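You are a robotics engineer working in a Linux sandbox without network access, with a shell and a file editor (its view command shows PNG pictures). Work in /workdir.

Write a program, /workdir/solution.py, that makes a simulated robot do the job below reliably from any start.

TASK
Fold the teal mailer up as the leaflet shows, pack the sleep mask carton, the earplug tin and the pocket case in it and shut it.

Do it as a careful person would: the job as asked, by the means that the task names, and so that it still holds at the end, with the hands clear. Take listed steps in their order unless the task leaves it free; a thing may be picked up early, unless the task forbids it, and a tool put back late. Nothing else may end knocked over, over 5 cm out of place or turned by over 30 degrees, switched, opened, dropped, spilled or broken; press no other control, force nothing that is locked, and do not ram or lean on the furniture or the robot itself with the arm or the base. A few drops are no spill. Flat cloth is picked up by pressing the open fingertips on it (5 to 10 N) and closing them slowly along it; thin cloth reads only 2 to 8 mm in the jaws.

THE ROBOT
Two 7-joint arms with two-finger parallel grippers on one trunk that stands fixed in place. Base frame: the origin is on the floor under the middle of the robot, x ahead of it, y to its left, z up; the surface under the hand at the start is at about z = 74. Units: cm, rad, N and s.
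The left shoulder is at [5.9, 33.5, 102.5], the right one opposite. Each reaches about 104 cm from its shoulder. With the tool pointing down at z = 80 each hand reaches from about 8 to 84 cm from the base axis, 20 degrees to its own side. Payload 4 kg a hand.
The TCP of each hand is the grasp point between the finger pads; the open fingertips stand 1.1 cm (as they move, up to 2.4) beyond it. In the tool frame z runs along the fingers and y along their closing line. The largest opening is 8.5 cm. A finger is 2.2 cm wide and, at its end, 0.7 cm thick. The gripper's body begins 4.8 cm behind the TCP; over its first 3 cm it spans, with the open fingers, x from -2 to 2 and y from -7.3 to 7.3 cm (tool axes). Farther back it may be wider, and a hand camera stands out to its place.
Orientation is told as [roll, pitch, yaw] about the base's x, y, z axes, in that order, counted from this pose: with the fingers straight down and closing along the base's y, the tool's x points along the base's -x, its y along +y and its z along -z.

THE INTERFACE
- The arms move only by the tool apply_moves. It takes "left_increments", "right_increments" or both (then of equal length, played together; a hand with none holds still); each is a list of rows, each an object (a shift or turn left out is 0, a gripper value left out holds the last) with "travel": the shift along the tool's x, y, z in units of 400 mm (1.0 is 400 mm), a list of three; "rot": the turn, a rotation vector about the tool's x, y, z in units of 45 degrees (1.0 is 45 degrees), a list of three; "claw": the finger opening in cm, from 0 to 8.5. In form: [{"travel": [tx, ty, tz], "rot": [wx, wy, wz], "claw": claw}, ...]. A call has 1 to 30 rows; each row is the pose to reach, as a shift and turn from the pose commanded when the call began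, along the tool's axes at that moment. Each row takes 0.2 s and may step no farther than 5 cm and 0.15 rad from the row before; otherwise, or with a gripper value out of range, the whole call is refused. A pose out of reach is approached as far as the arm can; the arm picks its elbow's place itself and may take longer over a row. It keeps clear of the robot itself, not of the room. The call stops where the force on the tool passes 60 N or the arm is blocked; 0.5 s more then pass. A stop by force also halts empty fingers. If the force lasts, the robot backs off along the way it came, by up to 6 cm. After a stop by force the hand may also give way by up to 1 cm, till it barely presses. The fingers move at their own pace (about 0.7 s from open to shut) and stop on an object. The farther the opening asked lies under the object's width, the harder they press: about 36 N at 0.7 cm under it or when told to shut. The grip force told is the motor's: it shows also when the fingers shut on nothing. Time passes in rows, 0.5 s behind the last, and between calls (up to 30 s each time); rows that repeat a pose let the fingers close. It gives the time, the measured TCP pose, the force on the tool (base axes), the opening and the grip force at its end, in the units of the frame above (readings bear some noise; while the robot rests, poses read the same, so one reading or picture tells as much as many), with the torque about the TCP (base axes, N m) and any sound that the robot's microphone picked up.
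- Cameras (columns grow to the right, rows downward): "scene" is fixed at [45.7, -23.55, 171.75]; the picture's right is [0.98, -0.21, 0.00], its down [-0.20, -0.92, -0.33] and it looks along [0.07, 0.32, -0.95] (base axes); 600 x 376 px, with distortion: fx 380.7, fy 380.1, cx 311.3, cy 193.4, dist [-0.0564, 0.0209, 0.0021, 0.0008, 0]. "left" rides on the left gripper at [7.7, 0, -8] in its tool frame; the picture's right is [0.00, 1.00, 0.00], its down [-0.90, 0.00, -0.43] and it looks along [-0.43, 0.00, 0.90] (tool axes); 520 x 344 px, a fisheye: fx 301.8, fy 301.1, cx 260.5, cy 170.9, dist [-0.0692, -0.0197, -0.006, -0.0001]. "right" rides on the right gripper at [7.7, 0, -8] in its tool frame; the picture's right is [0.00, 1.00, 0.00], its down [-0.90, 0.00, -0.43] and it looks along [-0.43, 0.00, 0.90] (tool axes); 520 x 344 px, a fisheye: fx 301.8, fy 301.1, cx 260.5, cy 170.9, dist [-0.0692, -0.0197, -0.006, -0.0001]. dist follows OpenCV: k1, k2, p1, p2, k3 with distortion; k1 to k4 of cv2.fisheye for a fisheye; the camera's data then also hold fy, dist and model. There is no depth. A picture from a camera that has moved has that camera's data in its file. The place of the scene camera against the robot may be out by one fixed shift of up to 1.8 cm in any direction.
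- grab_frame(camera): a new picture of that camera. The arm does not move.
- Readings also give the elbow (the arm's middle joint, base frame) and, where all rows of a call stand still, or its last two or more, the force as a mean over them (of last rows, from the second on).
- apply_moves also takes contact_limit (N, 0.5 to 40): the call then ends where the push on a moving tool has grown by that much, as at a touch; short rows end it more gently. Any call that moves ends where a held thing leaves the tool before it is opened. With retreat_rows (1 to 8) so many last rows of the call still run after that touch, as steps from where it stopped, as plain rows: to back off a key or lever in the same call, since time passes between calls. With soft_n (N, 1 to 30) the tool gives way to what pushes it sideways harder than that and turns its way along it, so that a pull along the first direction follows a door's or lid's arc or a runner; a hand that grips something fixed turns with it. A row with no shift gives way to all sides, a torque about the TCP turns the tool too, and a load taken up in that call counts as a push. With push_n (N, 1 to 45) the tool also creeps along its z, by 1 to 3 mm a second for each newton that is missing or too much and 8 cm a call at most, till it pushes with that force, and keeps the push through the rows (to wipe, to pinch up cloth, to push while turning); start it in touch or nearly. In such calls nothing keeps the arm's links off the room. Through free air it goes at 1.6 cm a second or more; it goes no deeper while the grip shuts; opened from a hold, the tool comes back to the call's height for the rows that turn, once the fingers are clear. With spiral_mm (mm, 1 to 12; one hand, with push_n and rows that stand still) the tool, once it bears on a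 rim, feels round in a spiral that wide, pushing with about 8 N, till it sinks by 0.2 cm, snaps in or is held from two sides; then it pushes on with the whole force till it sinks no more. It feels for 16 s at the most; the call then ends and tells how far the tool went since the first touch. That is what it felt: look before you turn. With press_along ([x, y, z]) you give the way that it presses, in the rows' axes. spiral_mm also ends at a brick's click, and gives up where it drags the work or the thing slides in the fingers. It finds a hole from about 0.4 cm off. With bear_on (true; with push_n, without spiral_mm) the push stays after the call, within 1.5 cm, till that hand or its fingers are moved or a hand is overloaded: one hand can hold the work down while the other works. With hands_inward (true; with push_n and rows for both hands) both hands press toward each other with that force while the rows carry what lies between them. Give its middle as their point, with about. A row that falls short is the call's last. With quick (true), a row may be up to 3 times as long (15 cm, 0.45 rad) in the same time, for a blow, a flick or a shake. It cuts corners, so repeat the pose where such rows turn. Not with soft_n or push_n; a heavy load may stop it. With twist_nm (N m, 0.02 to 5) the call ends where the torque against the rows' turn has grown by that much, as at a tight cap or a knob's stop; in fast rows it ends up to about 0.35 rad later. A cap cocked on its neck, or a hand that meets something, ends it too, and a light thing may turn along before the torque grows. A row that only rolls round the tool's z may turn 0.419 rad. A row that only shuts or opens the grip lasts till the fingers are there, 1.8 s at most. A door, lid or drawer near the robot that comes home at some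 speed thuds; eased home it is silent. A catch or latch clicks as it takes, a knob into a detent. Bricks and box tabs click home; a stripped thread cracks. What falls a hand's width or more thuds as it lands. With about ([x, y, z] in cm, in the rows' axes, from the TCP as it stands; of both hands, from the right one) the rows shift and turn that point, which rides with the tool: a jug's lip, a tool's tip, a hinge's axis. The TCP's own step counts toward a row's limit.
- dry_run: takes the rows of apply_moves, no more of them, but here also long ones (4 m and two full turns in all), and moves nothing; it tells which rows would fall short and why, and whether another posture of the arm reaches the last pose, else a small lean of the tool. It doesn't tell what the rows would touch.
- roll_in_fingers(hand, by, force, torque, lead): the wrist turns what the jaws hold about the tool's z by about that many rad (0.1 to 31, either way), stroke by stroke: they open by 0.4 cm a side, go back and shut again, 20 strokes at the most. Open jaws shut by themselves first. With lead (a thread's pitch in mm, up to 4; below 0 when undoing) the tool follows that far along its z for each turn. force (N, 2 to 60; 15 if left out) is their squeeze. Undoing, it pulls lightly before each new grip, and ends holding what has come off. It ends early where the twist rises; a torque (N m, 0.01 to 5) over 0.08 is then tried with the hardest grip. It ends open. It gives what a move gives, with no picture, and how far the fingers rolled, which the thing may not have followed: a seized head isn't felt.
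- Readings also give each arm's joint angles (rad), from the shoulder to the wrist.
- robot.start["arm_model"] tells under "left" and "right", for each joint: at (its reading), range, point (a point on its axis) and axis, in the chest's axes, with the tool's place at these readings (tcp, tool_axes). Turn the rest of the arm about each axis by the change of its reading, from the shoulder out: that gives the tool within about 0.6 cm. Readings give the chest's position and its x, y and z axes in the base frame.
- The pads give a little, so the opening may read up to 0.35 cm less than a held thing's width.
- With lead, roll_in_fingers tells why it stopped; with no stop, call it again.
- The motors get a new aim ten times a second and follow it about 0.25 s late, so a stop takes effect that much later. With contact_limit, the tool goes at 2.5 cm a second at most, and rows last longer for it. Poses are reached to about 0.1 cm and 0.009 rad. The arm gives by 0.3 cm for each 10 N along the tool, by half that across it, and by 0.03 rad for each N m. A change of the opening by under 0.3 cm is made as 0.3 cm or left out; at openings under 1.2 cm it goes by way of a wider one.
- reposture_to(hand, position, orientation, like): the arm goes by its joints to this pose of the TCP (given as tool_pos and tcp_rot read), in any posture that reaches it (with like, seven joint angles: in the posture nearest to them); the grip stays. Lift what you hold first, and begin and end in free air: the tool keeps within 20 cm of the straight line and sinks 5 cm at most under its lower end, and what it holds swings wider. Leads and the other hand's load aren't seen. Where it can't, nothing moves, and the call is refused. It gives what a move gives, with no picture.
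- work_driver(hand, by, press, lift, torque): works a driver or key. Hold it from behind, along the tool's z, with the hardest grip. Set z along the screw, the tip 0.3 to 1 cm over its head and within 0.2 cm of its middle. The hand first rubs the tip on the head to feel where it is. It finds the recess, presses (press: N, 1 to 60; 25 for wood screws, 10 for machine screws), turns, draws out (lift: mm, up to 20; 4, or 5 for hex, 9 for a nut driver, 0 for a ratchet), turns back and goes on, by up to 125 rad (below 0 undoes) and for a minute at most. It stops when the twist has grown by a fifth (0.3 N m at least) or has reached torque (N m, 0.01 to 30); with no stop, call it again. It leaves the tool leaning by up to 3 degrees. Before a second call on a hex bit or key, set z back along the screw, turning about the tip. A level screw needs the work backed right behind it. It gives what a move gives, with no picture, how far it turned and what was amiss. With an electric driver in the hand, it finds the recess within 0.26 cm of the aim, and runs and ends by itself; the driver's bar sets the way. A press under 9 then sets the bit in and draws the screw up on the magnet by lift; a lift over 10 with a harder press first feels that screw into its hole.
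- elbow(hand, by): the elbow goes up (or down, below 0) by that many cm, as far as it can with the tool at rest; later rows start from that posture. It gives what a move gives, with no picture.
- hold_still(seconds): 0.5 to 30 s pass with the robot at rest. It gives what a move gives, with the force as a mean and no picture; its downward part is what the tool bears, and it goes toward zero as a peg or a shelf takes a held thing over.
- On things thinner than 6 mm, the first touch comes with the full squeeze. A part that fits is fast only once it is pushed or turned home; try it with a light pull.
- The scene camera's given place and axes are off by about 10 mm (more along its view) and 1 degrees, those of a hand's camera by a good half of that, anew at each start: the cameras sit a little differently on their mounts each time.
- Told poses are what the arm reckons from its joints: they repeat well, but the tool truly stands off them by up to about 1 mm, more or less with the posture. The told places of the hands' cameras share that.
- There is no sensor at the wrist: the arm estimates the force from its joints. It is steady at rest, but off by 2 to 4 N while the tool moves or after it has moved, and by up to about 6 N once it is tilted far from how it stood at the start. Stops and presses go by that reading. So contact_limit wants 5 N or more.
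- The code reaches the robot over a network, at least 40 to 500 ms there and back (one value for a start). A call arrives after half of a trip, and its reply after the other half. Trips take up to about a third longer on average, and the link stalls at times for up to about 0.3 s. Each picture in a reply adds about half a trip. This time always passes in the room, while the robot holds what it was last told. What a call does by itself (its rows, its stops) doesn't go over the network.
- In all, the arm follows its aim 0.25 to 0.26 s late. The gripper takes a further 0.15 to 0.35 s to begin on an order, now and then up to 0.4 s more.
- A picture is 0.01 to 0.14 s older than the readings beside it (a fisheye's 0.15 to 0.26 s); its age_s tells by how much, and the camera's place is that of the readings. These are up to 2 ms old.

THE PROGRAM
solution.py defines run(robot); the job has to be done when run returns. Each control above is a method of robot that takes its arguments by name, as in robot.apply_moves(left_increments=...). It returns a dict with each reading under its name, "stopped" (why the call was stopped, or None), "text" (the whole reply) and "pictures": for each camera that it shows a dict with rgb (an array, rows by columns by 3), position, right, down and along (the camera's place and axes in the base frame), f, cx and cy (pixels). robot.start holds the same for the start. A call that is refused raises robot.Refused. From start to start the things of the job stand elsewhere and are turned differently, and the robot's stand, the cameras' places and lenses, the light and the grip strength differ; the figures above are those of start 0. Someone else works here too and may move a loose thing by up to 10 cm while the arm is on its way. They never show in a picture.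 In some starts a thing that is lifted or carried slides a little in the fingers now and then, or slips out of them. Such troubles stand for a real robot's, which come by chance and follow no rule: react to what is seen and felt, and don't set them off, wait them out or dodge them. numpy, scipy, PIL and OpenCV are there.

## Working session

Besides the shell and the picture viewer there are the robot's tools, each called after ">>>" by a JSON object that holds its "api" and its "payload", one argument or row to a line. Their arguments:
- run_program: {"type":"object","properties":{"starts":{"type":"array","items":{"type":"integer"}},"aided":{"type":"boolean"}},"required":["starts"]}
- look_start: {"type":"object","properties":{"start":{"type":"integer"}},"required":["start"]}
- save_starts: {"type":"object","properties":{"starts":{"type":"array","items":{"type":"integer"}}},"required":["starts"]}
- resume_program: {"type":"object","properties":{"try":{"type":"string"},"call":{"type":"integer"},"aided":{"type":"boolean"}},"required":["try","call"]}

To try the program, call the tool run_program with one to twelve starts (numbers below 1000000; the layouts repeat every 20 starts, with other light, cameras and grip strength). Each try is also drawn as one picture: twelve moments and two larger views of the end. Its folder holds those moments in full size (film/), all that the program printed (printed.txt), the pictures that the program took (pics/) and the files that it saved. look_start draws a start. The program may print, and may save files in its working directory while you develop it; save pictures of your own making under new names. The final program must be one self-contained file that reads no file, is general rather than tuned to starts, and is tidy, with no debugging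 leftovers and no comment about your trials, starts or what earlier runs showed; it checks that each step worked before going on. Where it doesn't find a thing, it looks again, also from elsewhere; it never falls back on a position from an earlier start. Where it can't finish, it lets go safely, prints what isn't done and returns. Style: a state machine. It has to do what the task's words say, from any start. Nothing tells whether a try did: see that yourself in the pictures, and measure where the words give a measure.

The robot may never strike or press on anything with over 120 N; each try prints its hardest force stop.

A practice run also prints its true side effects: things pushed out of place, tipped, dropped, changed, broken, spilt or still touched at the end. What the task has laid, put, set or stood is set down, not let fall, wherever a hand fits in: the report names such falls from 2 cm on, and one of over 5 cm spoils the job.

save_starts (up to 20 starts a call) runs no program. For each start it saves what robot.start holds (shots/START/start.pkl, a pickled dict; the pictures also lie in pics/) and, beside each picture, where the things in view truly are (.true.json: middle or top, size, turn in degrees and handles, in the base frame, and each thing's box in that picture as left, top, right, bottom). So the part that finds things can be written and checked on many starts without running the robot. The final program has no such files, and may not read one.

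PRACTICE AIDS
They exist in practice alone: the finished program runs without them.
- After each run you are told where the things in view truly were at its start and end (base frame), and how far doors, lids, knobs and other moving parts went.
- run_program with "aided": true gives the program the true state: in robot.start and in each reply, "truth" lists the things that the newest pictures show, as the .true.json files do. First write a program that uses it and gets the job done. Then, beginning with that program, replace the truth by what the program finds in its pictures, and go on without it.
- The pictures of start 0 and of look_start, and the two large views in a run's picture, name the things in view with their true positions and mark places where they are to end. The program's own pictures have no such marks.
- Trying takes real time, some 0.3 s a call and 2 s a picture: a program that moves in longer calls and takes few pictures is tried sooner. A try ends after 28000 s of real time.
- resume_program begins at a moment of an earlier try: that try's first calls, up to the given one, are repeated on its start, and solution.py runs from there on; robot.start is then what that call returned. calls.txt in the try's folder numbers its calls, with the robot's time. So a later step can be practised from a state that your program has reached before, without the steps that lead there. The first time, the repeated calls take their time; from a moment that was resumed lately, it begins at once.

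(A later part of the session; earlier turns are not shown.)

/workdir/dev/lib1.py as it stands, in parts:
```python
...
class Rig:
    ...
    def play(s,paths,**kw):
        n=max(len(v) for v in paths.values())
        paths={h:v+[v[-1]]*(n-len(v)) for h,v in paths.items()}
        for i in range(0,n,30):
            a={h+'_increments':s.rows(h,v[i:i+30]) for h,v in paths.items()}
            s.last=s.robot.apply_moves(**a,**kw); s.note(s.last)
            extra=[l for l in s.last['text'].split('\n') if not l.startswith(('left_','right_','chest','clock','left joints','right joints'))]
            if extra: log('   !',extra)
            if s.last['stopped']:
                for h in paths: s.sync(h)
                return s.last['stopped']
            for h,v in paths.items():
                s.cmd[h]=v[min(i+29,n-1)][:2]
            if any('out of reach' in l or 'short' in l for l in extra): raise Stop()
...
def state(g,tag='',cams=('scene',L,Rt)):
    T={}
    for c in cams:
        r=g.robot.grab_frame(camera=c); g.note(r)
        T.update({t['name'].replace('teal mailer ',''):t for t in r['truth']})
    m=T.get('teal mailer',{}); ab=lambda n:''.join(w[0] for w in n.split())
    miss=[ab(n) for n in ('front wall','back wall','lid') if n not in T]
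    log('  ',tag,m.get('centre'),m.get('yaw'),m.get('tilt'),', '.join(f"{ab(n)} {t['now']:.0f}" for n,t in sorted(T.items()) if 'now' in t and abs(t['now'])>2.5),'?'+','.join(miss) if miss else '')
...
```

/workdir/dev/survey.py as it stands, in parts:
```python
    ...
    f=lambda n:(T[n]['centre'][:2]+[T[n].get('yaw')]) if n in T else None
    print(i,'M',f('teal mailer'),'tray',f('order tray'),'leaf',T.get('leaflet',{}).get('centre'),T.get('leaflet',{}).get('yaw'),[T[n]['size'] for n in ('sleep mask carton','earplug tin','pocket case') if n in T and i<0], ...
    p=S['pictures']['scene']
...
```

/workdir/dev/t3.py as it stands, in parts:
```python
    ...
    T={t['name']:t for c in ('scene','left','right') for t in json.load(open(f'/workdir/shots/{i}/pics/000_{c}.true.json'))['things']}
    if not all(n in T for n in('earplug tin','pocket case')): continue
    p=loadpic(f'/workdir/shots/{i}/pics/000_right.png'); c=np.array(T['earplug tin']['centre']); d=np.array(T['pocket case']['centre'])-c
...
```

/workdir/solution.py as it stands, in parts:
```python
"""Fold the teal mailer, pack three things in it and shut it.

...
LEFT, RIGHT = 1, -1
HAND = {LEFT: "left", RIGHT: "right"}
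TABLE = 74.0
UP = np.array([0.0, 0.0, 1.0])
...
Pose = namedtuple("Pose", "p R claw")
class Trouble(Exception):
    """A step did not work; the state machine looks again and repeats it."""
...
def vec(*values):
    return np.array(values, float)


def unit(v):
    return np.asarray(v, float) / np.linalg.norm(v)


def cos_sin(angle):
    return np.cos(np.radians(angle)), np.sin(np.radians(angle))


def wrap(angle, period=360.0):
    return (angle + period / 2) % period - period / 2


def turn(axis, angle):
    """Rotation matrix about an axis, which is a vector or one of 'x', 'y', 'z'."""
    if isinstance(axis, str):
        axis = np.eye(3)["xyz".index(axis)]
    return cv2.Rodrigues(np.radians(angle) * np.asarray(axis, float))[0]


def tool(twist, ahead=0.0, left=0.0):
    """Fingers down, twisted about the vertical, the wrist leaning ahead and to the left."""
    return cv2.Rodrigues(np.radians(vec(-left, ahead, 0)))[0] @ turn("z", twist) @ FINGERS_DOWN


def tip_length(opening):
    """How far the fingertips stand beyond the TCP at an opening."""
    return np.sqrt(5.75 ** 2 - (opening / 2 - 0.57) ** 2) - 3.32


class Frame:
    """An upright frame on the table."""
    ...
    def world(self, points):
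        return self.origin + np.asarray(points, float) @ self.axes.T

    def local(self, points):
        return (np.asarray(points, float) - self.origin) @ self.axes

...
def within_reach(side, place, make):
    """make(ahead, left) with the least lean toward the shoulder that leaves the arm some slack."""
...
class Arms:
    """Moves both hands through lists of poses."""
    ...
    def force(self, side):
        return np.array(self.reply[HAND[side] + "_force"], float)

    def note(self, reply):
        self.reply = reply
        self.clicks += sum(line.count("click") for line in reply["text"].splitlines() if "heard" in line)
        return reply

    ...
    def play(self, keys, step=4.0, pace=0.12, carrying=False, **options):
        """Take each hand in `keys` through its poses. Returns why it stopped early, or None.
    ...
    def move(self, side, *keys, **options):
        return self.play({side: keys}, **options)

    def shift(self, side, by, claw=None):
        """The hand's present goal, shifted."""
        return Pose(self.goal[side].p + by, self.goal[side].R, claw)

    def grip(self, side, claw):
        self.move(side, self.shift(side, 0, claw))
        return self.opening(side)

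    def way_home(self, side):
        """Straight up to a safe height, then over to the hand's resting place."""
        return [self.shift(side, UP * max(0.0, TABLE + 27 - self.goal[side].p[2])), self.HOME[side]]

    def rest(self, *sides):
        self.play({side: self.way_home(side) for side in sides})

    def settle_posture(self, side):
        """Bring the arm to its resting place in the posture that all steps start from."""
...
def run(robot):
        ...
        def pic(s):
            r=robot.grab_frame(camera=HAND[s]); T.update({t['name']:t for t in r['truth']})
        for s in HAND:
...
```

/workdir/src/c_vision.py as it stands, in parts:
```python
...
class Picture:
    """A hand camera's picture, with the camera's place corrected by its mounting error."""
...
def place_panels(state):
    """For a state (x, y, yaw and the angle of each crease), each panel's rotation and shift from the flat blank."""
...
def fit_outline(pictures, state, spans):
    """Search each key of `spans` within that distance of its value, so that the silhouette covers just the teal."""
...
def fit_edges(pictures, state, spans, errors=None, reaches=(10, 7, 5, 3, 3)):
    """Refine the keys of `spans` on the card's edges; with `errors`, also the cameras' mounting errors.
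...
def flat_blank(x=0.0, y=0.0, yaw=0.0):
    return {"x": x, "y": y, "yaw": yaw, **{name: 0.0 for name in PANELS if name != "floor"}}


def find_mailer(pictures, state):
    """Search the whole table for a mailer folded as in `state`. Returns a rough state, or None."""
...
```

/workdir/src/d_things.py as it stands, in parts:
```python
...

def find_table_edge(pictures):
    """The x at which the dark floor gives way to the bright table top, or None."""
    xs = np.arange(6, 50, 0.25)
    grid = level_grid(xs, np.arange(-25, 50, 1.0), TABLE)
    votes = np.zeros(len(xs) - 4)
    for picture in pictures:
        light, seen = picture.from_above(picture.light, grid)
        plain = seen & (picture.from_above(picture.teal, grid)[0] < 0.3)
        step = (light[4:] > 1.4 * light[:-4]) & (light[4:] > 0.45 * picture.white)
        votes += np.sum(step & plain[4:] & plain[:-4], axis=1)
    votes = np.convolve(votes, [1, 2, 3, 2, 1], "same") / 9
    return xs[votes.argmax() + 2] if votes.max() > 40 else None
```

```bash
cd /workdir && cat > src/e_moves.py <<'E'
# ---------------------------------------------------------------- hand poses in the mailer's frame

FRONT_GRIP = {LEFT: (270, 20, 3.3), RIGHT: (-90, -38, -2.5)}    # twist, lean to the left, v
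WRIST_LIMIT = 64.0                                              # the wrist keeps off the room's left wall


def hinged(angle, along, under=0.0):
    """(outward, up) from a crease to a point `along` a panel raised by `angle` and `under` its outer face."""
    c, s = cos_sin(angle)
    return along * c + under * s, along * s - under * c


def sweep(start, end, step=8.0):
    """Evenly spaced values or tuples from start to end."""
    return np.linspace(start, end, 1 + max(1, int(np.ceil(np.max(np.abs(np.subtract(end, start))) / step))))


def open_tips(opening, x=0.0, y=0.0):
    return x, y, tip_length(max(opening, 1.0))


def view(side, target, twist, distance, ahead=0.0, left=0.0):
    """The hand's camera looks at a point of the room from that distance."""
    def make(more_ahead, more_left):
        R = tool(twist, ahead + more_ahead, left + more_left)
        return Pose(target - R @ (distance * unit((-0.23, 0, 1)) + vec(7.7, 0, -8)), R, 8.5)

    return within_reach(side, target, make)


def on_front_edge(frame, first, second, lean=0.0):
    """The two open fingertips in front of the front wall's crease, each at its (outward, up)."""
    a, b = vec(-HALF_U - first[0], -4.6, first[1]), vec(-HALF_U - second[0], 4.6, second[1])
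    y, x = unit(b - a), -vec(cos_sin(lean)[0], 0, cos_sin(lean)[1])
    x = unit(x - y * (x @ y))
    return frame.pose((a + b) / 2, np.c_[x, y, np.cross(x, y)], 8.5, open_tips(8.5, -1.1))


def on_front_wall(frame, side, angle, along=3.0, claw=None):
    """The jaws astride the front wall, which stands at that angle."""
    twist, lean, v = FRONT_GRIP[side]
    out, up = hinged(angle, along)
    return frame.pose((-HALF_U - out, v, CARD / 2 + up), turn("y", angle - 90) @ tool(twist, 0, lean), claw)


def behind_back_wall(frame, angle, along=9.5, v=-9.5, lean=65.0):
    """The shut right hand, from the right, on the outer face of the back wall and the lid."""
    out, up = hinged(angle, along, 1.15)
    return frame.pose((HALF_U + out, v, CARD / 2 + up), tool(-90, 0, -lean), 0)


def behind_flap(frame, side, end, crease, along, angle, lean, swing, gap=0.0):
    """The shut hand, from its side, on the outer face of an ear or wing whose upright crease is at (u, v, z)."""
    c, s = cos_sin(angle)
    out, inward = hinged(angle, along, CARD / 2 + 0.6 * abs(c) + 0.45 * abs(s) + gap)
    R = turn("z", side * np.interp(angle, (70, 150), (0, swing))) @ tool(90 * side, 0, lean * side)
    return frame.pose((end * (crease[0] - inward), side * (crease[1] + out), crease[2]), R, 0)


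def under_side_flap(frame, side, angle):
    """The inner finger's back carries the free edge of a side flap, which is raised by that angle."""
    lean, opening = np.interp(angle, (24, 62), (55, 0)), np.interp(angle, (45, 70), (0, 5))
    out, up = hinged(angle, 13.17, CARD / 2)
    return frame.pose((0, side * (HALF_V + out), CARD / 2 + up), tool(0, 0, lean * side), opening,
                      (0, -side * (opening / 2 + 0.9), tip_length(max(opening, 1.0)) - 2.3))


def rolling(frame, side, v, z):
    """The tip of the inner finger at (v, z), the jaws 5 cm open."""
    return frame.pose((0, side * v, z), tool(0), 5, open_tips(5, 0, -side * 2.85))


def astride_roll(frame, side, opening, z, roll=0.0):
    """The jaws astride a side wall, the outer finger on its outer face."""
    return frame.pose((0, side * (HALF_V + CARD / 2 - max(opening, 0.9) / 2), z), tool(0, 0, side * roll), opening,
                      open_tips(opening))


def on_back_ear(frame, side, lean_back, height):
    """A fingertip on the top edge of a folded back ear, the back wall leaning back by that angle."""
    c, s = cos_sin(lean_back)
    point = (HALF_U + 0.5 - 2.2 * c + 5.95 * s, side * 8.75, CARD / 2 + 0.33 + 2.2 * s + 5.95 * c + height)
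    return frame.pose(point, tool(270 * side, -30, 8 * side), 0)


def on_lid_edge(frame, side, back, claw):
    """The jaws astride the upright lid, near its top corner on that side."""
    R = tool(90 * side, 0, 25 * side)
    return frame.pose(vec(HALF_U, side * 5.3, 16.1) - back * R[:, 2], R, claw)


def lid_and_tuck(lid, tuck):
    """In (u, z): the tuck's crease, and the directions and outer normals of the lid and the tuck."""
    def direction(angle):
        c, s = cos_sin(angle)
        return vec(-s, c), vec(c, s)

    return vec(HALF_U, RIM) + LID * direction(lid)[0], direction(lid), direction(lid + tuck)


def on_tuck(frame, lid, tuck, v=-5.2, claw=None):
    """The level right hand pinches the tuck from the right."""
    crease, _, (along, _) = lid_and_tuck(lid, tuck)
    (u, z), x = crease + 4.3 * along, -vec(along[0], 0, along[1])
    return frame.pose((u, v, z), np.c_[x, np.cross((0, 1, 0), x), (0, 1, 0)], claw)


def spanning(frame, first, second):
    """The right hand's fingertips at two points (u, z), from the first toward the second."""
    opening, way = min(8.5, np.linalg.norm(second - first)), unit(second - first)
    u, z = first + way * opening / 2
    R = turn("y", -np.degrees(np.arctan2(way[1], way[0]))) @ tool(-90, 0, -20)
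    return frame.pose((u, 2.5, z), R, opening, open_tips(opening, -1.1))


def cage(frame, lid, tuck, along, tuck_gap=0.0, lid_gap=0.0):
    """One fingertip on the outer face of the tuck, the other on that of the lid."""
    crease, (lid_way, lid_out), (tuck_way, tuck_out) = lid_and_tuck(lid, tuck)
    return spanning(frame, crease + along * tuck_way + (CARD / 2 + tuck_gap) * tuck_out,
                    crease - 3.3 * lid_way + (CARD / 2 + lid_gap) * lid_out)


def on_lid(frame, lid, height=0.0):
    """The rear fingertip on the lid, the other out in front of the box."""
    crease, (way, out), _ = lid_and_tuck(lid, 0)
    point = crease - 3.3 * way + CARD / 2 * out + (0, height)
    return spanning(frame, point + (-6, 0.3), point)


E
cat > src/f_job.py <<'E'
# ---------------------------------------------------------------- the state machine

EARS = [(name, side) for side in HAND for name in ("back ear", "front ear")]


class Job:
    """Each state does one step, checks it and returns the name of the next state."""

    TRIES = 4

    def __init__(self, robot):
        self.robot, self.arms = robot, Arms(robot)
        self.errors = {side: np.zeros(6) for side in HAND}
        self.box, self.edge, self.tray = flat_blank(), None, None
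        self.rolled = set()

    def run(self, state="survey"):
        troubles = {}
        while state:
            try:
                state = self.step(state)
            except (Trouble, self.robot.Refused) as trouble:
                troubles[state] = troubles.get(state, 0) + 1
                print(f"{state}: {trouble}")
                self.let_go()
                if troubles[state] == self.TRIES:
                    print(f"Not done: {state} and all that follows it.")
                    return

    def step(self, state):
        return getattr(self, state)()

    def let_go(self):
        arms = self.arms
        arms.goal = dict(arms.base)
        arms.play({side: [arms.shift(side, -0.7 * arms.goal[side].R[:, 2], max(4.0, arms.opening(side)))] for side in HAND})
        arms.play({side: [arms.shift(side, -9 * arms.goal[side].R[:, 2])] for side in HAND})
        arms.rest(*HAND)

    # ------------------------------------------------------------ looking

    @property
    def frame(self):
        return Frame(self.box["x"], self.box["y"], self.box["yaw"])

    def shoot(self, side):
        reply = self.robot.grab_frame(camera=HAND[side])
        return Picture(side, reply["pictures"][HAND[side]], self.errors[side])

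    def look(self, spans=None, sides=HAND, target=(2, 0, 5)):
        """Photograph the mailer with the free hands and measure its place and the angles in `spans`."""
        arms = self.arms
        arms.play({side: arms.way_home(side)[:1] + [view(side, self.frame.world(target), 35 * side, 34, -10, 30 * side)]
                   for side in sides})
        self.measure([self.shoot(side) for side in sides], spans or {})

    def measure(self, pictures, spans):
        spans = {"x": 2.0, "y": 2.0, "yaw": 6.0, **spans}
        self.box, support = fit_edges(pictures, fit_outline(pictures, self.box, spans)[0], spans)
        return support

    def expect(self, key, low, high=180):
        if not low <= self.box[key] <= high:
            raise Trouble(f"{key} stands at {self.box[key]:.0f} degrees")

    # ------------------------------------------------------------ where the mailer has room

    def clear_of_tray(self, x, y, yaw):
        """The pose, moved to the left as far as the low parts of the mailer need to pass the tray."""
        placed = place_panels({**self.box, "x": x, "y": y, "yaw": yaw})
        card = np.vstack([SAMPLES[name][0] @ R.T + t for name, (R, t) in placed.items()])
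        gaps = self.tray[:, None] - card[card[:, 2] < TABLE + 3, :2]
        return vec(x, y + np.max(gaps[abs(gaps[..., 0]) < 1.0, 1] + 1.0, initial=0.0), yaw)

    def route(self, x, count=12):
        """Poses from where the mailer lies to its working place at that x, square to the robot."""
        start = vec(*(self.box[key] for key in POSE_KEYS))
        return np.array([start] + [self.clear_of_tray(*pose)
                                   for pose in np.linspace(start, self.clear_of_tray(x, 14.0, 0.0), count)[1:]])

    # ------------------------------------------------------------ moves that several states share

    def press(self, side, point, R, depth, claw=0, slide=0.0):
        """Come down on a flat panel and hold it to the table."""
        at = open_tips(claw)
        low = vec(*point, CARD + 1.1 * abs(R[2, 0]) + (claw / 2 + 0.45) * abs(R[2, 1]))
        self.arms.move(side, self.frame.pose(low + 9 * UP, R, claw, at), self.frame.pose(low + UP, R, claw, at))
        self.arms.move(side, self.frame.pose(low, R, claw, at),
                       self.frame.pose(low + (slide, 0, -depth), R, claw, at), step=0.5)
        if self.arms.force(side)[2] < 8:
            raise Trouble("the hand does not bear on the card")

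    def unpress(self, side):
        self.arms.move(side, self.arms.shift(side, 2.5 * UP), step=0.7)

    def pinch(self, side):
        if not 0.12 < self.arms.grip(side, 0) < 0.75:
            raise Trouble("no card between the jaws")

    def take_front_wall(self, side, angle=90):
        """Pinch the front wall as it stands and bring it to that angle."""
        frame, now = self.frame, self.box["front"]
        self.arms.move(side, on_front_wall(frame, side, max(now, 75), 19, 5), on_front_wall(frame, side, now, 9, 5),
                       on_front_wall(frame, side, now, 3, 5))
        self.pinch(side)
        self.turn_front_wall(side, angle)

    def turn_front_wall(self, side, angle):
        self.arms.move(side, *[on_front_wall(self.frame, side, a) for a in sweep(self.box["front"], angle, 6)])
        self.box["front"] = angle

    def leave_front_wall(self, side, angle):
        self.turn_front_wall(side, angle)
        self.arms.grip(side, 4)
        self.arms.move(side, on_front_wall(self.frame, side, angle, 13))

    def slide_to_working_place(self, side):
        """Draw the box over the table by its front wall, which that hand holds."""
        route = self.route(max(45.0, self.edge + 15))
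        self.arms.move(side, *[on_front_wall(Frame(*pose), side, self.box["front"]) for pose in route[1:]], step=1.5)
        self.box.update(zip(POSE_KEYS, route[-1]))

    def fold_flap(self, side, end, crease, along, start, most, lean, swing):
        """Push an ear or a wing round its upright crease, far enough that it springs back to square."""
        def pose(angle, gap=0.0, by=(0, 0, 0)):
            p, R, claw = behind_flap(self.frame, side, end, crease, along, angle, lean, swing, gap)
            return Pose(p + self.frame.axes @ by, R, claw)

        self.arms.move(side, pose(start, 1.8, (0, 3 * side, 7)), pose(start, 1.8, (0, 3 * side, 1)), pose(start, 1.8),
                       *map(pose, sweep(start, most, 12)), step=3)
        self.arms.move(side, *map(pose, sweep(most - 15, 50, 20)), pose(50, 0, (0, 3 * side, 4)))

    # ------------------------------------------------------------ states

    def survey(self):
        """Find the mailer, learn from it how the hand cameras truly sit, and find the table's edge."""
        arms = self.arms
        for side in HAND:
            arms.move(side, arms.shift(side, vec(-4, 0, max(0.0, 106 - arms.goal[side].p[2])), 8.5))
            arms.settle_posture(side)
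        arms.play({side: [Pose(vec(33, 24 * side + 4, 110), tool(10 * side), 8.5)] for side in HAND})
        pictures = [self.shoot(side) for side in HAND]
        box = find_mailer(pictures, self.box)
        if box is None:
            raise Trouble("the mailer is not in sight")
        self.box = box
        for side in HAND:
            arms.rest(-side)
            for twist, ahead in ((10, 0), (90, 0), (175, -5)):
                arms.move(side, view(side, self.frame.world((5, 0, 0)), twist * side, 38, ahead))
                pictures.append(self.shoot(side))
        self.box, support = fit_edges(pictures, self.box, {"x": 3, "y": 3, "yaw": 5}, self.errors, (16, 12, 8, 5, 3, 3))
        self.edge = find_table_edge(pictures)
        self.pictures = pictures
        if np.concatenate(list(support.values())).mean() < 0.7 or self.edge is None:
            raise Trouble("the pictures do not agree")
        return "find_tray"

    def square_up(self):
        """Slide the flat blank, under a fingertip of each hand, until its lid points away from the robot."""
        arms = self.arms
        for _ in range(8):
            self.look(target=(5, 0, 0))
            self.box["yaw"] = wrap(self.box["yaw"])
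            route = self.route(self.edge + 15)
            change = route - route[0]
            if np.all(abs(change[-1]) < (0.8, 1.2, 4)):
                return "raise_front_wall"
            route = route[0] + 1.15 * change[np.all(abs(change) < (12, 12, 36), axis=1)]
            ears = [vec(8.5 * a, 10.8 * b, 0) for a in (1, -1) for b in (1, -1)]
            ear = max(ears, key=lambda e: (turn("z", route[:, 2].mean()) @ e)[1])

            def tips(poses, z):
                def tip(side, place):
                    return within_reach(side, place, lambda ahead, left: Frame().pose(
                        place - TABLE * UP, tool(45 * side, ahead, left), 0))

                return {side: [tip(side, Frame(*pose).world(side * ear + z * UP)) for pose in poses] for side in HAND}

            arms.play(tips(route[:1], 9))
            arms.play(tips(route[:1], 1.2))
            arms.play(tips(route[:1], -0.2), step=0.4)
            arms.play(tips(route, -0.2), step=1.0)
            arms.play(tips(route[-1:], 2), step=0.7)
            self.box.update(zip(POSE_KEYS, route[0] + 0.85 * (route[-1] - route[0])))
        raise Trouble("the blank does not follow the fingers")

    def raise_front_wall(self):
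        """The left hand pins the floor; the right one works its fingertips under the front wall and lifts it."""
        arms = self.arms
        arms.play({LEFT: [self.frame.pose((6, 5, 20), tool(180, 30, 10), 0)],
                   RIGHT: [view(RIGHT, self.frame.world((-8, 0, 0)), -20, 27, 0, -20)]})
        self.press(LEFT, (2.5, 2), tool(180, 30, 10), 1.4, slide=-0.7)
        self.measure([self.shoot(RIGHT)], {})
        frame, edge = self.frame, 6.25
        arms.move(RIGHT, *[on_front_edge(frame, (edge + 1, z), (edge + 1.5, z)) for z in (9, 0.5)])
        arms.move(RIGHT, on_front_edge(frame, (edge + 1, -0.25), (edge + 1.5, -0.25)), step=0.3)
        z, r = frame.local(arms.point(RIGHT, open_tips(8.5, -1.1)))[2] - 0.03, edge - 0.6
        arms.move(RIGHT, on_front_edge(frame, (edge + 1, z), (edge + 1.5, z)),
                  on_front_edge(frame, (r, z - 0.1), (r + 0.5, z)), step=0.4)
        arms.move(RIGHT, on_front_edge(frame, (r - 0.1, z + 1), (r + 0.5, z)),
                  on_front_edge(frame, (r + 0.5, z + 1), (r - 0.1, z)),
                  on_front_edge(frame, (r + 0.4, z + 0.6), (r - 0.2, z + 0.6)), pace=0.04)

        def carrying(angle):
            c, s = cos_sin(angle)
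            tip = (np.interp(angle, (60, 90), (r, 5.0)) * c,
                   np.interp(angle, (60, 90), (edge, 5.2)) * s - np.interp(angle, (22, 60, 90), (1.1, 1.2, 0)))
            return on_front_edge(frame, tip, tip, np.interp(angle, (15, 70), (0, 10)))

        arms.move(RIGHT, *map(carrying, sweep(22, 118, 10)), step=0.8)
        arms.move(RIGHT, *[on_front_edge(frame, tip, tip, 10) for tip in ((3, 6), (edge, 8))], step=2)
        arms.move(RIGHT, frame.pose((-8, -18, 18), tool(-20, 0, -20), 8.5))
        self.unpress(LEFT)
        self.box["front"] = 50
        self.look({"front": 50})
        self.expect("front", 35)
        return "raise_back_wall"

    def raise_back_wall(self):
        """Crease the front wall, lift the blank by it so that a finger gets under the lid, and fold the back wall."""
        arms, frame = self.arms, self.frame
        arms.move(RIGHT, frame.pose((12, -24, 14), tool(-90, 0, -65), 0))
        self.take_front_wall(LEFT, 137)
        self.turn_front_wall(LEFT, 55)
        down = arms.goal[LEFT]
        arms.move(LEFT, arms.shift(LEFT, 14 * UP), step=2.5, carrying=True)
        arms.move(RIGHT, *[frame.pose((15.2, v, z), tool(-90, 0, -65)) for v, z in ((-18, 9), (-17, 3.4), (-9.5, 3.4))])
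        self.peek("under")
        arms.move(LEFT, on_front_wall(frame, LEFT, 70), step=2)
        arms.grip(LEFT, 6)
        arms.move(LEFT, on_front_wall(frame, LEFT, 75, 13))
        self.press(LEFT, (0, 18.5), tool(270, 0, 15), 1.25, claw=8.5)
        self.peek("pinned")
        arms.move(RIGHT, *[behind_back_wall(frame, a) for a in sweep(30, 137, 9)])
        arms.move(RIGHT, *[behind_back_wall(frame, a, 6, -5, 35) for a in (135, 143, 149, 156)], step=1.2)
        self.peek("over")
        arms.move(RIGHT, behind_back_wall(frame, 135, 6, -5, 35), *[behind_back_wall(frame, a) for a in sweep(135, 55, 10)],
                  frame.pose((15, -18, 8), tool(-90, 0, -65)), step=2)
        self.unpress(LEFT)
        self.box.update(front=72, back=62)
        self.box["wing", RIGHT] = 12
        self.look({"front": 20, "back": 50, "lid": 10, ("wing", RIGHT): 15})
        self.expect("back", 50)
        return "fold_left_ears"

    def fold_ears(self, side):
        """One hand holds the front wall upright while the other folds the two ears on its side."""
        self.arms.rest(side)
        self.take_front_wall(-side)
        self.slide_to_working_place(-side)
        self.look({"back": 10}, [side])
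        room = (WRIST_LIMIT - side * self.box["y"] - 17) / 33.4 if side == LEFT else 1
        lean = np.degrees(np.arcsin(np.clip(room, 0.7, 0.9)))
        back = HALF_U + 2.2 / np.tan(np.radians(self.box["back"]))
        self.arms.move(side, self.frame.pose((3, 15 * side, 22), tool(90 * side, 0, 35 * side), 0))
        self.fold_flap(side, 1, (back, EAR_V, 3.0), 3.6, 0, 168, lean, 18 + 0.6 * (65 - lean))
        self.fold_flap(side, -1, (HALF_U, EAR_V, 3.0), 3.6, 0, 162, lean, 0)
        ears = [ear for ear in EARS if ear[1] == side]
        self.box.update({ear: 80 for ear in ears})
        self.look({"back": 10, **{ear: 80 for ear in ears}}, [side])
        for ear in ears:
            self.expect(ear, 60)

    def fold_left_ears(self):
        self.fold_ears(LEFT)
        self.leave_front_wall(RIGHT, 85)
        self.look({"front": 10, "back": 10})
        return "fold_right_ears"

    def fold_right_ears(self):
        self.fold_ears(RIGHT)
        return "roll_right_side"

    def roll_side(self, side):
        """With the other hand on the front wall: raise a side flap, roll it over the ears and press its tabs home."""
        arms, frame, holder = self.arms, self.frame, -side
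        down, under = arms.goal[holder], under_side_flap(frame, side, 24)
        arms.move(holder, arms.shift(holder, 8.5 * UP), Pose(down.p + frame.axes @ vec(0, -5 * side, 8.5), down.R, None),
                  step=1.5, carrying=True)
        arms.move(side, Pose(under.p + 12 * UP, under.R, 0), under)
        arms.move(holder, Pose(down.p + 8.5 * UP, down.R, None), step=1.5, carrying=True)
        self.peek("under")
        arms.move(holder, down, step=1.5)
        self.peek("down")
        arms.move(side, *[under_side_flap(frame, side, a) for a in sweep(24, 82, 6)], step=2)
        self.peek("up")
        arms.move(side, *[rolling(frame, side, *tip) for tip in ((8.2, 10.6), (6.5, 9.8), (5.2, 8.4), (4.7, 6.4))], step=1)
        self.peek("half")
        self.leave_front_wall(holder, 88)
        if not self.rolled:
            lean_back = 90 - self.box["back"]
            arms.move(holder, frame.pose((-2, 11 * holder, 16), tool(270 * holder, -30, 8 * holder), 0),
                      on_back_ear(frame, holder, lean_back, 1.5))
            arms.move(holder, on_back_ear(frame, holder, lean_back, -0.4),
                      *[on_back_ear(frame, holder, d, -0.7) for d in sweep(lean_back - 2, -2, 3)], step=0.5)
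            self.peek("ear")
        arms.move(side, rolling(frame, side, 4.7, 5), rolling(frame, side, 4.7, 3.5), step=1)
        self.peek("3.5")
        for opening, z in ((3, 2.3), (2.4, 2.3), (1.9, 2.35), (1.5, 2.3), (1.2, 2.3), (0, 2.3)):
            arms.move(side, astride_roll(frame, side, opening, z), step=0.5)
            self.peek(f"o{opening}")
        for _ in range(8):
            if arms.opening(side) < 1.3:
                break
            arms.note(self.robot.hold_still(seconds=2))
            self.peek("wait")
        arms.move(side, Pose(*astride_roll(frame, side, 1, 2.3)[:2], 3))
        arms.move(side, arms.shift(side, 7 * UP))
        clicks = arms.clicks
        arms.move(side, frame.pose((0, side * 8.2, 8), tool(0), 0))
        arms.move(side, frame.pose((0, side * 8.2, 4.8), tool(0)), step=0.3)
        self.peek(f"pressed {arms.clicks - clicks}")
        self.unpress(side)
        if not self.rolled:
            self.unpress(holder)
        self.rolled.add(side)
        self.box.update({"front": 89, "back": 89, ("outer", side): 90, ("strip", side): 80, ("inner", side): 99,
                         ("back ear", side): 90, ("front ear", side): 90})
        self.look({("outer", side): 20, ("inner", side): 30, "lid": 10})
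        self.expect(("outer", side), 84)

    def roll_right_side(self):
        self.roll_side(RIGHT)
        return "roll_left_side"

    def roll_left_side(self):
        self.arms.rest(LEFT)
        self.take_front_wall(RIGHT)
        self.slide_to_working_place(RIGHT)
        self.look({}, [LEFT])
        self.roll_side(LEFT)
        return "pack"

    def pack(self):
        return "fold_wings"

    def fold_wings(self):
        arms = self.arms
        for side in HAND:
            frame, wing = self.frame, ("wing", side)
            arms.move(side, frame.pose((6, 20 * side, 26), tool(90 * side, 0, 45 * side), 0))
            arms.move(-side, on_lid_edge(frame, -side, 13, 5), on_lid_edge(frame, -side, 0, 5))
            self.pinch(-side)
            self.fold_flap(side, 1, (HALF_U, LID_V, 13.0), 4.0, 0, 168, 65, 25)
            arms.move(side, arms.shift(side, 8 * UP))
            arms.grip(-side, 5)
            arms.move(-side, on_lid_edge(frame, -side, 13, 5))
            self.box[wing] = 85
            self.look({wing: 60, "lid": 10})
            self.expect(wing, 75)
        return "shut_lid"

    def shut_lid(self):
        """The left hand holds the box down; the right one creases the tuck and steers it in behind the front wall."""
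        arms, frame = self.arms, self.frame
        R = tool(180, 0, 60)

        def holding(v, z):
            return frame.pose((3.6, v, z), R, 0, (0, -0.7 * np.sign(R[2, 1]), 2.4))

        arms.move(LEFT, holding(16, 20), holding(16, 14), holding(10, 8.5), holding(8.6, 7.2))
        arms.move(LEFT, holding(8.6, 5.5), step=0.4)
        lid = self.box["lid"]
        arms.move(RIGHT, frame.pose((6, -22, 24), tool(-90, 0, -75), 4), frame.pose((6, -22, 22), tool(-180, 0, -85)),
                  on_tuck(frame, lid, 0, -14), on_tuck(frame, lid, 0))
        self.pinch(RIGHT)
        bends = ((lid, 0), (42, 15), (80, 10), (42, 45), (42, 97), (42, 52))
        arms.move(RIGHT, *[on_tuck(frame, *b) for pair in zip(bends, bends[1:]) for b in sweep(*pair, 6)[1:]])
        arms.grip(RIGHT, 4)
        arms.move(RIGHT, on_tuck(frame, 42, 52, -18), frame.pose((-5, -18, 24), tool(-90, 0, -60), 8))
        self.peek("creased")
        arms.move(RIGHT, frame.pose((-4, -4, 23), tool(-90, 0, -20)), cage(frame, 43, 51, 4.8, 3, 3),
                  cage(frame, 43, 51, 4.8, 0.3, 0.6))
        bends = ((43, 51, 4.8, 0, 0.4), (58, 68, 4.8, 0, 0.4), (58, 82, 4.8, 0, 0.6), (51, 95, 4.8, 0, 0.6),
                 (45, 111, 4.8, 0, 0), (60, 110, 4.4, 0, 0), (70, 105, 3.2, 0, 0))
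        for pair in zip(bends, bends[1:]):
            arms.move(RIGHT, *[cage(frame, *b) for b in sweep(*pair, 3)[1:]])
            self.peek(str(pair[1][:2]))
        arms.move(RIGHT, on_lid(frame, 70))
        arms.move(RIGHT, *[on_lid(frame, a) for a in (78, 85, 90, 93)], step=0.4)
        self.peek("shut")
        arms.move(RIGHT, on_lid(frame, 90, 8), step=0.6)
        self.unpress(LEFT)
        self.box.update(lid=88, tuck=90)
        self.look({"lid": 40})
        self.expect("lid", 84)
        arms.rest(*HAND)


E
cat > src/z_run.py <<'E'
def run(robot):
    Job(robot).run()
E
cat > dev/harness.py <<'E'


import json, traceback, pickle, glob, os, time
np.set_printoptions(precision=1,suppress=True,linewidth=200)
def log(*a): open('log.txt','a').write(' '.join(str(x) for x in a)+'\n')
KEY={'front wall':'front','back wall':'back','lid':'lid','tuck flap':'tuck'}
for _s in HAND:
    for _a,_b in (('front ear','front ear'),('back ear','back ear'),('outer wall','outer'),('wall top','strip'),('inner wall','inner'),('lid wing','wing')):
        KEY[f'{HAND[_s]} {_a}']=(_b,_s)
def ab(k): return k[:2] if isinstance(k,str) else HAND[k[1]][0]+''.join(w[0] for w in k[0].split())
class Wrapped:
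    def __init__(s,robot): s.r=robot; s.start=robot.start; s.Refused=robot.Refused; s.n=0; s.T={}; s.all={}
    def __getattr__(s,name):
        def f(**kw):
            r=getattr(s.r,name)(**kw); s.n+=1; s.last=r
            for t in r.get('truth') or []:
                if name=='grab_frame': s.T[t['name'].replace('teal mailer ','')]=t
            s.all.update(s.T)
            ex=[l[:200] for l in r['text'].split('\n') if not l.startswith(('left_','right_','chest','clock','left joints','right joints'))]
            if ex and name!='grab_frame' and (r.get('stopped') or any('heard' in l or 'far as' in l for l in ex)): log('   !',s.n,ex)
            return r
        return f
class Dev(Job):
    def true_state(s):
        T=s.robot.T; st={KEY[n]:t['now'] for n,t in T.items() if n in KEY}
        if 'teal mailer' in T: m=T['teal mailer']; st.update(x=m['centre'][0],y=m['centre'][1],yaw=wrap(m['yaw']+90))
        return st
    def hands(s):
        F=s.frame
        return ' '.join(f"|{HAND[h][0]}{F.local(s.arms.point(h))} F{(s.arms.force(h)@F.axes).round(0)} o{s.arms.opening(h):.2f}" for h in HAND if F.local(s.arms.point(h))[2]<22)
    def peek(s,tag,cams=None):
        if not PEEK or not any(s.state.startswith(p) for p in PEEK): return
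        s.robot.T={}
        for c in cams or CAMS: s.robot.grab_frame(camera=c)
        t=s.true_state(); m=s.robot.T.get('teal mailer',{}); old=getattr(s,'seen',{})
        log(f'  {s.robot.n} {tag}',s.hands(),m.get('centre'),round(t.get('yaw',0)),'t',m.get('tilt'),' '.join(f'{ab(k)}{v:.0f}' for k,v in t.items() if k not in POSE_KEYS and abs(v-old.get(k,0))>1.5))
        s.seen={**old,**{k:v for k,v in t.items() if abs(v-old.get(k,0))>1.5}}
    def shoot(s,side):
        p=super().shoot(side); p.n=s.robot.n; return p
    def measure(s,pictures,spans,**kw):
        prior=dict(s.box); t0=time.time(); sup=super().measure(pictures,spans,**kw); t=s.true_state()
        rec=dict(pics=[(p.n,p.side) for p in pictures],prior=prior,spans=spans,errors=dict(s.errors),truth=t,state=s.state,fit=dict(s.box))
        pickle.dump(rec,open(f'look{s.robot.n:04d}.pkl','wb'))
        sh=np.concatenate(list(sup.values())).mean()
        keys=[k for k in t if k not in POSE_KEYS and (k in spans or abs(t[k]-s.box[k])>8)]
        log(f'  {s.robot.n} look',np.array([s.box[k] for k in POSE_KEYS]),'err',np.array([s.box[k]-t.get(k,np.nan) for k in POSE_KEYS]),f'sup {sh:.2f}',' '.join(f'{ab(k)} {s.box[k]:.0f}/{t[k]:.0f}' for k in keys))
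        s.seen={**getattr(s,'seen',{}),**t}
        if TRUTH: s.box.update(t)
        s.robot.T={}
        return sup
    def look(s,*a,**k):
        s.robot.T={}; return super().look(*a,**k)
    def find_tray(s):
        T=s.robot.all
        if 'earplug tin' not in T:
            s.arms.move(RIGHT,view(RIGHT,vec(50,-18,74),-10,42)); s.shoot(RIGHT)
        c=np.array(T['earplug tin']['centre'])
        s.arms.rest(LEFT)
        for tw,ah,lf in ((-10,-12,0),(-90,0,22),(-170,0,0)):
            s.arms.move(RIGHT,view(RIGHT,c,tw,30,ah,lf)); s.shoot(RIGHT)
        json.dump({k:v for k,v in T.items() if k in ('earplug tin','pocket case','sleep mask carton','order tray')},open('things.json','w'))
        t=T['order tray']; F=Frame(*t['centre'][:2],t['yaw'])
        s.tray=F.world([(7*a,12*b,0) for k in np.linspace(-1,1,25) for a,b in ((k,1),(k,-1),(1,k),(-1,k))])[:,:2]
        log('  edge',s.edge,'errors',s.errors[1],s.errors[-1])
        return 'square_up'
    def step(s,state):
        s.state=state; a=s.arms
        keep={k:v for k,v in s.__dict__.items() if k not in ('robot','arms','pictures')}
        pickle.dump(dict(job=keep,arms=dict(base=a.base,goal=a.goal,clicks=a.clicks),n=s.robot.n,sig=sig(getattr(s.robot,'last',s.robot.start)),T=s.robot.all),open(f'ckpt{s.robot.n:04d}.pkl','wb'))
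        log(f'{s.robot.n} == {state} t={a.reply["clock"]:.0f}')
        if state==STOP: return None
        try: return super().step(state)
        except (Trouble,s.robot.Refused) as e:
            log('  TROUBLE',s.robot.n,str(e)[:300],traceback.format_exc().split('\n')[-8:-2][0::2] if not isinstance(e,Trouble) or 'stands' not in str(e) else '',s.hands())
            if HALT:
                for c in ('scene','left','right'): s.robot.grab_frame(camera=c)
                return None
            raise
def sig(r): return (round(r['clock'],1),)+tuple(np.round(r['left_tool_pos']+r['right_tool_pos'],1))
class U(pickle.Unpickler):
    def find_class(s,m,n): return globals()[n] if n in ('Pose','Thing') else super().find_class(m,n)
_dump=pickle.dump
def plain(o):
    if isinstance(o,Pose): return ('POSE',)+tuple(o)
    if isinstance(o,dict): return {k:plain(v) for k,v in o.items()}
    return o
def unplain(o):
    if isinstance(o,tuple) and len(o)==4 and isinstance(o[0],str) and o[0]=='POSE': return Pose(*o[1:])
    if isinstance(o,dict): return {k:unplain(v) for k,v in o.items()}
    return o
class pickle:
    import pickle as P
    dump=staticmethod(lambda o,f: _dump(plain(o),f))
    load=staticmethod(lambda f: unplain(pickle.P.load(f)))
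def run(robot):
    try:
        job=Dev(Wrapped(robot)); state='survey'
        if robot.start['clock']>1:
            me=np.array(sig(robot.start)); best=None
            for f in sorted(glob.glob('/workdir/runs/*/ckpt*.pkl'))[::-1][:400]:
                c=pickle.load(open(f,'rb')); d=np.abs(np.array(c['sig'])-me); d=d[1:].max()+0.02*d[0]
                if best is None or d<best[0]: best=(d,c,f)
            d,c,f=best; log('resume',f,round(d,2))
            job.__dict__.update(c['job']); job.arms.__dict__.update(c['arms']); job.robot.n=c['n']; job.robot.all=c['T']; state=c['job']['state']
            for h in HAND:
                if np.array_equal(job.arms.base[h].p,job.arms.goal[h].p): job.arms.goal[h]=job.arms.base[h]
        job.run(state); log(job.robot.n,'end',job.arms.reply['clock'])
    except Exception: log(traceback.format_exc()[-900:])
E
cat > dev/mk <<'E'
#!/bin/bash
# usage: mk 'PEEK=[..]; ...'
cd /workdir; cat src/[a-f]_*.py > solution.py
echo "TRUTH=True; HALT=True; STOP=None; PEEK=[]; CAMS=('scene','left','right'); $1" >> solution.py
cat dev/harness.py >> solution.py; [ -n "$2" ] && cat $2 >> solution.py
python3 -c "import ast;ast.parse(open('solution.py').read())"
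E
chmod +x dev/mk; dev/mk "PEEK=['raise_back','roll']"; python3 -m pyflakes solution.py 2>&1 | head
```

```text
python3.13: No module named pyflakes
```

>>> {"api": "run_program", "payload": {
  "starts": [11,6,7],
  "aided": true
}}

```text
start 11: the program ran to its end; ended at 0 s after 0 calls; force stops 0; side effects: none; picture: runs/054_start11/film.png
truly, at the start (base frame, cm): teal mailer middle [48.5, 13.8, 74.1], turned -94.0 degrees; sleep mask carton middle [53.1, -23.8, 75.3], turned 148.0 degrees; teal mailer inside top [48.9, 13.8, 74.3], turned -94.0 degrees; earplug tin middle [57.2, -17.5, 75.3], turned 136.0 degrees; pocket case middle [60.8, -11.5, 75.3], turned 152.0 degrees; teal mailer left outer wall middle [49.4, 25.8, 74.1], turned to -0.0 degrees (shut 90.0, open 0.0); teal mailer left wall top middle [49.6, 29.3, 74.1], turned to 0.0 degrees (shut 90.0, open 0.0); teal mailer left back ear middle [57.9, 24.2, 74.1], turned to 0.0 degrees (shut 90.0, open 0.0); teal mailer left front ear middle [40.6, 25.4, 74.1], turned to -0.0 degrees (shut 90.0, open 0.0); teal mailer back wall middle [57.3, 13.2, 74.1], turned to -0.0 degrees (shut 90.0, open 0.0); order tray middle [57.0, -17.9, 74.5], turned 146.0 degrees; teal mailer left inner wall middle [49.9, 32.7, 74.1], turned to 0.0 degrees (shut 90.0, open 0.0); teal mailer front wall middle [39.7, 14.5, 74.1], turned to 0.0 degrees (shut 90.0, open 0.0); teal mailer left lid wing middle [66.6, 22.5, 74.1], turned to 0.0 degrees (shut 90.0, open 0.0); teal mailer lid middle [65.9, 12.5, 74.1], turned to -0.0 degrees (shut 90.0, open 0.0); teal mailer right outer wall middle [47.6, 1.9, 74.1], turned to -0.0 degrees (shut 90.0, open 0.0)
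truly, at the end (base frame, cm): teal mailer middle [48.5, 13.8, 74.1], turned -94.0 degrees; sleep mask carton middle [53.1, -23.8, 75.3], turned 148.0 degrees; teal mailer inside top [48.9, 13.8, 74.3], turned -94.0 degrees; earplug tin middle [57.2, -17.5, 75.3], turned 136.0 degrees; pocket case middle [60.8, -11.5, 75.3], turned 152.0 degrees; teal mailer left outer wall middle [49.4, 25.8, 74.1], turned to -0.0 degrees (shut 90.0, open 0.0); teal mailer left wall top middle [49.6, 29.3, 74.1], turned to 0.0 degrees (shut 90.0, open 0.0); teal mailer left back ear middle [57.9, 24.2, 74.1], turned to 0.0 degrees (shut 90.0, open 0.0); teal mailer left front ear middle [40.6, 25.4, 74.1], turned to -0.0 degrees (shut 90.0, open 0.0); teal mailer back wall middle [57.3, 13.2, 74.1], turned to -0.0 degrees (shut 90.0, open 0.0); order tray middle [57.0, -17.9, 74.5], turned 146.0 degrees; teal mailer left inner wall middle [49.9, 32.7, 74.1], turned to 0.0 degrees (shut 90.0, open 0.0); teal mailer front wall middle [39.7, 14.5, 74.1], turned to 0.0 degrees (shut 90.0, open 0.0); teal mailer left lid wing middle [66.6, 22.5, 74.1], turned to 0.0 degrees (shut 90.0, open 0.0); teal mailer lid middle [65.9, 12.5, 74.1], turned to -0.0 degrees (shut 90.0, open 0.0); teal mailer right outer wall middle [47.6, 1.9, 74.1], turned to -0.0 degrees (shut 90.0, open 0.0)
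truly, parts that move: teal mailer left outer wall turns from 90 (shut) to 0 (open) degrees: -0 at the start, -0 to -0 on the way, -0 at the end; teal mailer left wall top turns from 90 (shut) to 0 (open) degrees: 0 at the start, 0 to 0 on the way, 0 at the end; teal mailer left back ear turns from 90 (shut) to 0 (open) degrees: 0 at the start, 0 to 0 on the way, 0 at the end; teal mailer left front ear turns from 90 (shut) to 0 (open) degrees: -0 at the start, -0 to -0 on the way, -0 at the end; teal mailer back wall turns from 90 (shut) to 0 (open) degrees: -0 at the start, -0 to -0 on the way, -0 at the end; teal mailer left inner wall turns from 90 (shut) to 0 (open) degrees: 0 at the start, 0 to 0 on the way, 0 at the end; teal mailer front wall turns from 90 (shut) to 0 (open) degrees: 0 at the start, 0 to 0 on the way, 0 at the end; teal mailer left lid wing turns from 90 (shut) to 0 (open) degrees: 0 at the start, 0 to 0 on the way, 0 at the end

start 6: the program ran to its end; ended at 0 s after 0 calls; force stops 0; side effects: none; picture: runs/054_start6/film.png
truly, at the start (base frame, cm): teal mailer middle [41.0, 30.4, 74.1], turned -86.0 degrees; sleep mask carton middle [46.2, -4.3, 75.3], turned -78.0 degrees; teal mailer inside top [41.4, 30.4, 74.3], turned -86.0 degrees; earplug tin middle [38.8, -5.6, 75.3], turned -90.0 degrees; pocket case middle [32.0, -7.1, 75.3], turned -74.0 degrees; teal mailer left lid wing middle [57.8, 41.5, 74.1], turned to 0.0 degrees (shut 90.0, open 0.0); teal mailer lid middle [58.4, 31.5, 74.1], turned to -0.0 degrees (shut 90.0, open 0.0); order tray middle [39.3, -5.5, 74.5], turned -80.0 degrees; teal mailer left back ear middle [48.9, 41.9, 74.1], turned to 0.0 degrees (shut 90.0, open 0.0);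 teal mailer back wall middle [49.8, 30.9, 74.1], turned to -0.0 degrees (shut 90.0, open 0.0); teal mailer tuck flap middle [66.6, 32.0, 74.1], turned to -0.0 degrees (shut 90.0, open 0.0); teal mailer left outer wall middle [40.2, 42.3, 74.1], turned to -0.0 degrees (shut 90.0, open 0.0); teal mailer right inner wall middle [42.2, 11.5, 74.1], turned to 0.0 degrees (shut 90.0, open 0.0); teal mailer right lid wing middle [59.0, 21.5, 74.1], turned to 0.0 degrees (shut 90.0, open 0.0); teal mailer left wall top middle [40.0, 45.8, 74.1], turned to 0.0 degrees (shut 90.0, open 0.0); leaflet middle [82.3, 28.4, 87.3], turned -105.0 degrees
truly, at the end (base frame, cm): teal mailer middle [41.0, 30.4, 74.1], turned -86.0 degrees; sleep mask carton middle [46.2, -4.3, 75.3], turned -78.0 degrees; teal mailer inside top [41.4, 30.4, 74.3], turned -86.0 degrees; earplug tin middle [38.8, -5.6, 75.3], turned -90.0 degrees; pocket case middle [32.0, -7.1, 75.3], turned -74.0 degrees; teal mailer left lid wing middle [57.8, 41.5, 74.1], turned to 0.0 degrees (shut 90.0, open 0.0); teal mailer lid middle [58.4, 31.5, 74.1], turned to -0.0 degrees (shut 90.0, open 0.0); order tray middle [39.3, -5.5, 74.5], turned -80.0 degrees; teal mailer left back ear middle [48.9, 41.9, 74.1], turned to 0.0 degrees (shut 90.0, open 0.0); teal mailer back wall middle [49.8, 30.9, 74.1], turned to -0.0 degrees (shut 90.0, open 0.0); teal mailer tuck flap middle [66.6, 32.0, 74.1], turned to -0.0 degrees (shut 90.0, open 0.0); teal mailer left outer wall middle [40.2, 42.3, 74.1], turned to -0.0 degrees (shut 90.0, open 0.0); teal mailer right inner wall middle [42.2, 11.5, 74.1], turned to 0.0 degrees (shut 90.0, open 0.0); teal mailer right lid wing middle [59.0, 21.5, 74.1], turned to 0.0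 degrees (shut 90.0, open 0.0); teal mailer left wall top middle [40.0, 45.8, 74.1], turned to 0.0 degrees (shut 90.0, open 0.0); leaflet middle [82.3, 28.4, 87.3], turned -105.0 degrees
truly, parts that move: teal mailer left lid wing turns from 90 (shut) to 0 (open) degrees: 0 at the start, 0 to 0 on the way, 0 at the end; teal mailer lid turns from 90 (shut) to 0 (open) degrees: -0 at the start, -0 to -0 on the way, -0 at the end; teal mailer left back ear turns from 90 (shut) to 0 (open) degrees: 0 at the start, 0 to 0 on the way, 0 at the end; teal mailer back wall turns from 90 (shut) to 0 (open) degrees: -0 at the start, -0 to -0 on the way, -0 at the end; teal mailer tuck flap turns from 90 (shut) to 0 (open) degrees: -0 at the start, -0 to -0 on the way, -0 at the end; teal mailer left outer wall turns from 90 (shut) to 0 (open) degrees: -0 at the start, -0 to -0 on the way, -0 at the end; teal mailer right inner wall turns from 90 (shut) to 0 (open) degrees: 0 at the start, 0 to 0 on the way, 0 at the end; teal mailer right lid wing turns from 90 (shut) to 0 (open) degrees: 0 at the start, 0 to 0 on the way, 0 at the end

start 7: the program ran to its end; ended at 0 s after 0 calls; force stops 0; side effects: none; picture: runs/054_start7/film.png
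truly, at the start (base frame, cm): teal mailer middle [42.6, 23.0, 74.1], turned -140.0 degrees; sleep mask carton middle [59.0, -13.5, 75.3], turned -5.0 degrees; teal mailer inside top [42.9, 22.7, 74.3], turned -140.0 degrees; earplug tin middle [58.1, -20.9, 75.3], turned -17.0 degrees; pocket case middle [57.6, -27.9, 75.3], turned -1.0 degrees; order tray middle [58.1, -20.4, 74.5], turned -7.0 degrees; teal mailer right lid wing middle [46.0, 3.2, 74.1], turned to 0.0 degrees (shut 90.0, open 0.0); teal mailer tuck flap middle [59.0, 3.2, 74.1], turned to -0.0 degrees (shut 90.0, open 0.0); teal mailer back wall middle [48.2, 16.2, 74.1], turned to -0.0 degrees (shut 90.0, open 0.0); teal mailer right back ear middle [39.7, 9.4, 74.1], turned to 0.0 degrees (shut 90.0, open 0.0); teal mailer right outer wall middle [33.4, 15.4, 74.1], turned to -0.0 degrees (shut 90.0, open 0.0); teal mailer right wall top middle [30.7, 13.2, 74.1], turned to 0.0 degrees (shut 90.0, open 0.0); teal mailer lid middle [53.7, 9.6, 74.1], turned to -0.0 degrees (shut 90.0, open 0.0); teal mailer front wall middle [37.1, 29.8, 74.1], turned to 0.0 degrees (shut 90.0, open 0.0); teal mailer left back ear middle [56.6, 23.4, 74.1], turned to 0.0 degrees (shut 90.0, open 0.0); teal mailer right front ear middle [28.6, 22.7, 74.1], turned to -0.0 degrees (shut 90.0, open 0.0)
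truly, at the end (base frame, cm): teal mailer middle [42.6, 23.0, 74.1], turned -140.0 degrees; sleep mask carton middle [59.0, -13.5, 75.3], turned -5.0 degrees; teal mailer inside top [42.9, 22.7, 74.3], turned -140.0 degrees; earplug tin middle [58.1, -20.9, 75.3], turned -17.0 degrees; pocket case middle [57.6, -27.9, 75.3], turned -1.0 degrees; order tray middle [58.1, -20.4, 74.5], turned -7.0 degrees; teal mailer right lid wing middle [46.0, 3.2, 74.1], turned to 0.0 degrees (shut 90.0, open 0.0); teal mailer tuck flap middle [59.0, 3.2, 74.1], turned to -0.0 degrees (shut 90.0, open 0.0); teal mailer back wall middle [48.2, 16.2, 74.1], turned to -0.0 degrees (shut 90.0, open 0.0); teal mailer right back ear middle [39.7, 9.4, 74.1], turned to 0.0 degrees (shut 90.0, open 0.0); teal mailer right outer wall middle [33.4, 15.4, 74.1], turned to -0.0 degrees (shut 90.0, open 0.0); teal mailer right wall top middle [30.7, 13.2, 74.1], turned to 0.0 degrees (shut 90.0, open 0.0); teal mailer lid middle [53.7, 9.6, 74.1], turned to -0.0 degrees (shut 90.0, open 0.0); teal mailer front wall middle [37.1, 29.8, 74.1], turned to 0.0 degrees (shut 90.0, open 0.0); teal mailer left back ear middle [56.6, 23.4, 74.1], turned to 0.0 degrees (shut 90.0, open 0.0); teal mailer right front ear middle [28.6, 22.7, 74.1], turned to -0.0 degrees (shut 90.0, open 0.0)
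truly, parts that move: teal mailer right lid wing turns from 90 (shut) to 0 (open) degrees: 0 at the start, 0 to 0 on the way, 0 at the end; teal mailer tuck flap turns from 90 (shut) to 0 (open) degrees: -0 at the start, -0 to -0 on the way, -0 at the end; teal mailer back wall turns from 90 (shut) to 0 (open) degrees: -0 at the start, -0 to -0 on the way, -0 at the end; teal mailer right back ear turns from 90 (shut) to 0 (open) degrees: 0 at the start, 0 to 0 on the way, 0 at the end; teal mailer right outer wall turns from 90 (shut) to 0 (open) degrees: -0 at the start, -0 to -0 on the way, -0 at the end; teal mailer right wall top turns from 90 (shut) to 0 (open) degrees: 0 at the start, 0 to 0 on the way, 0 at the end; teal mailer lid turns from 90 (shut) to 0 (open) degrees: -0 at the start, -0 to -0 on the way, -0 at the end; teal mailer front wall turns from 90 (shut) to 0 (open) degrees: 0 at the start, 0 to 0 on the way, 0 at the end
```

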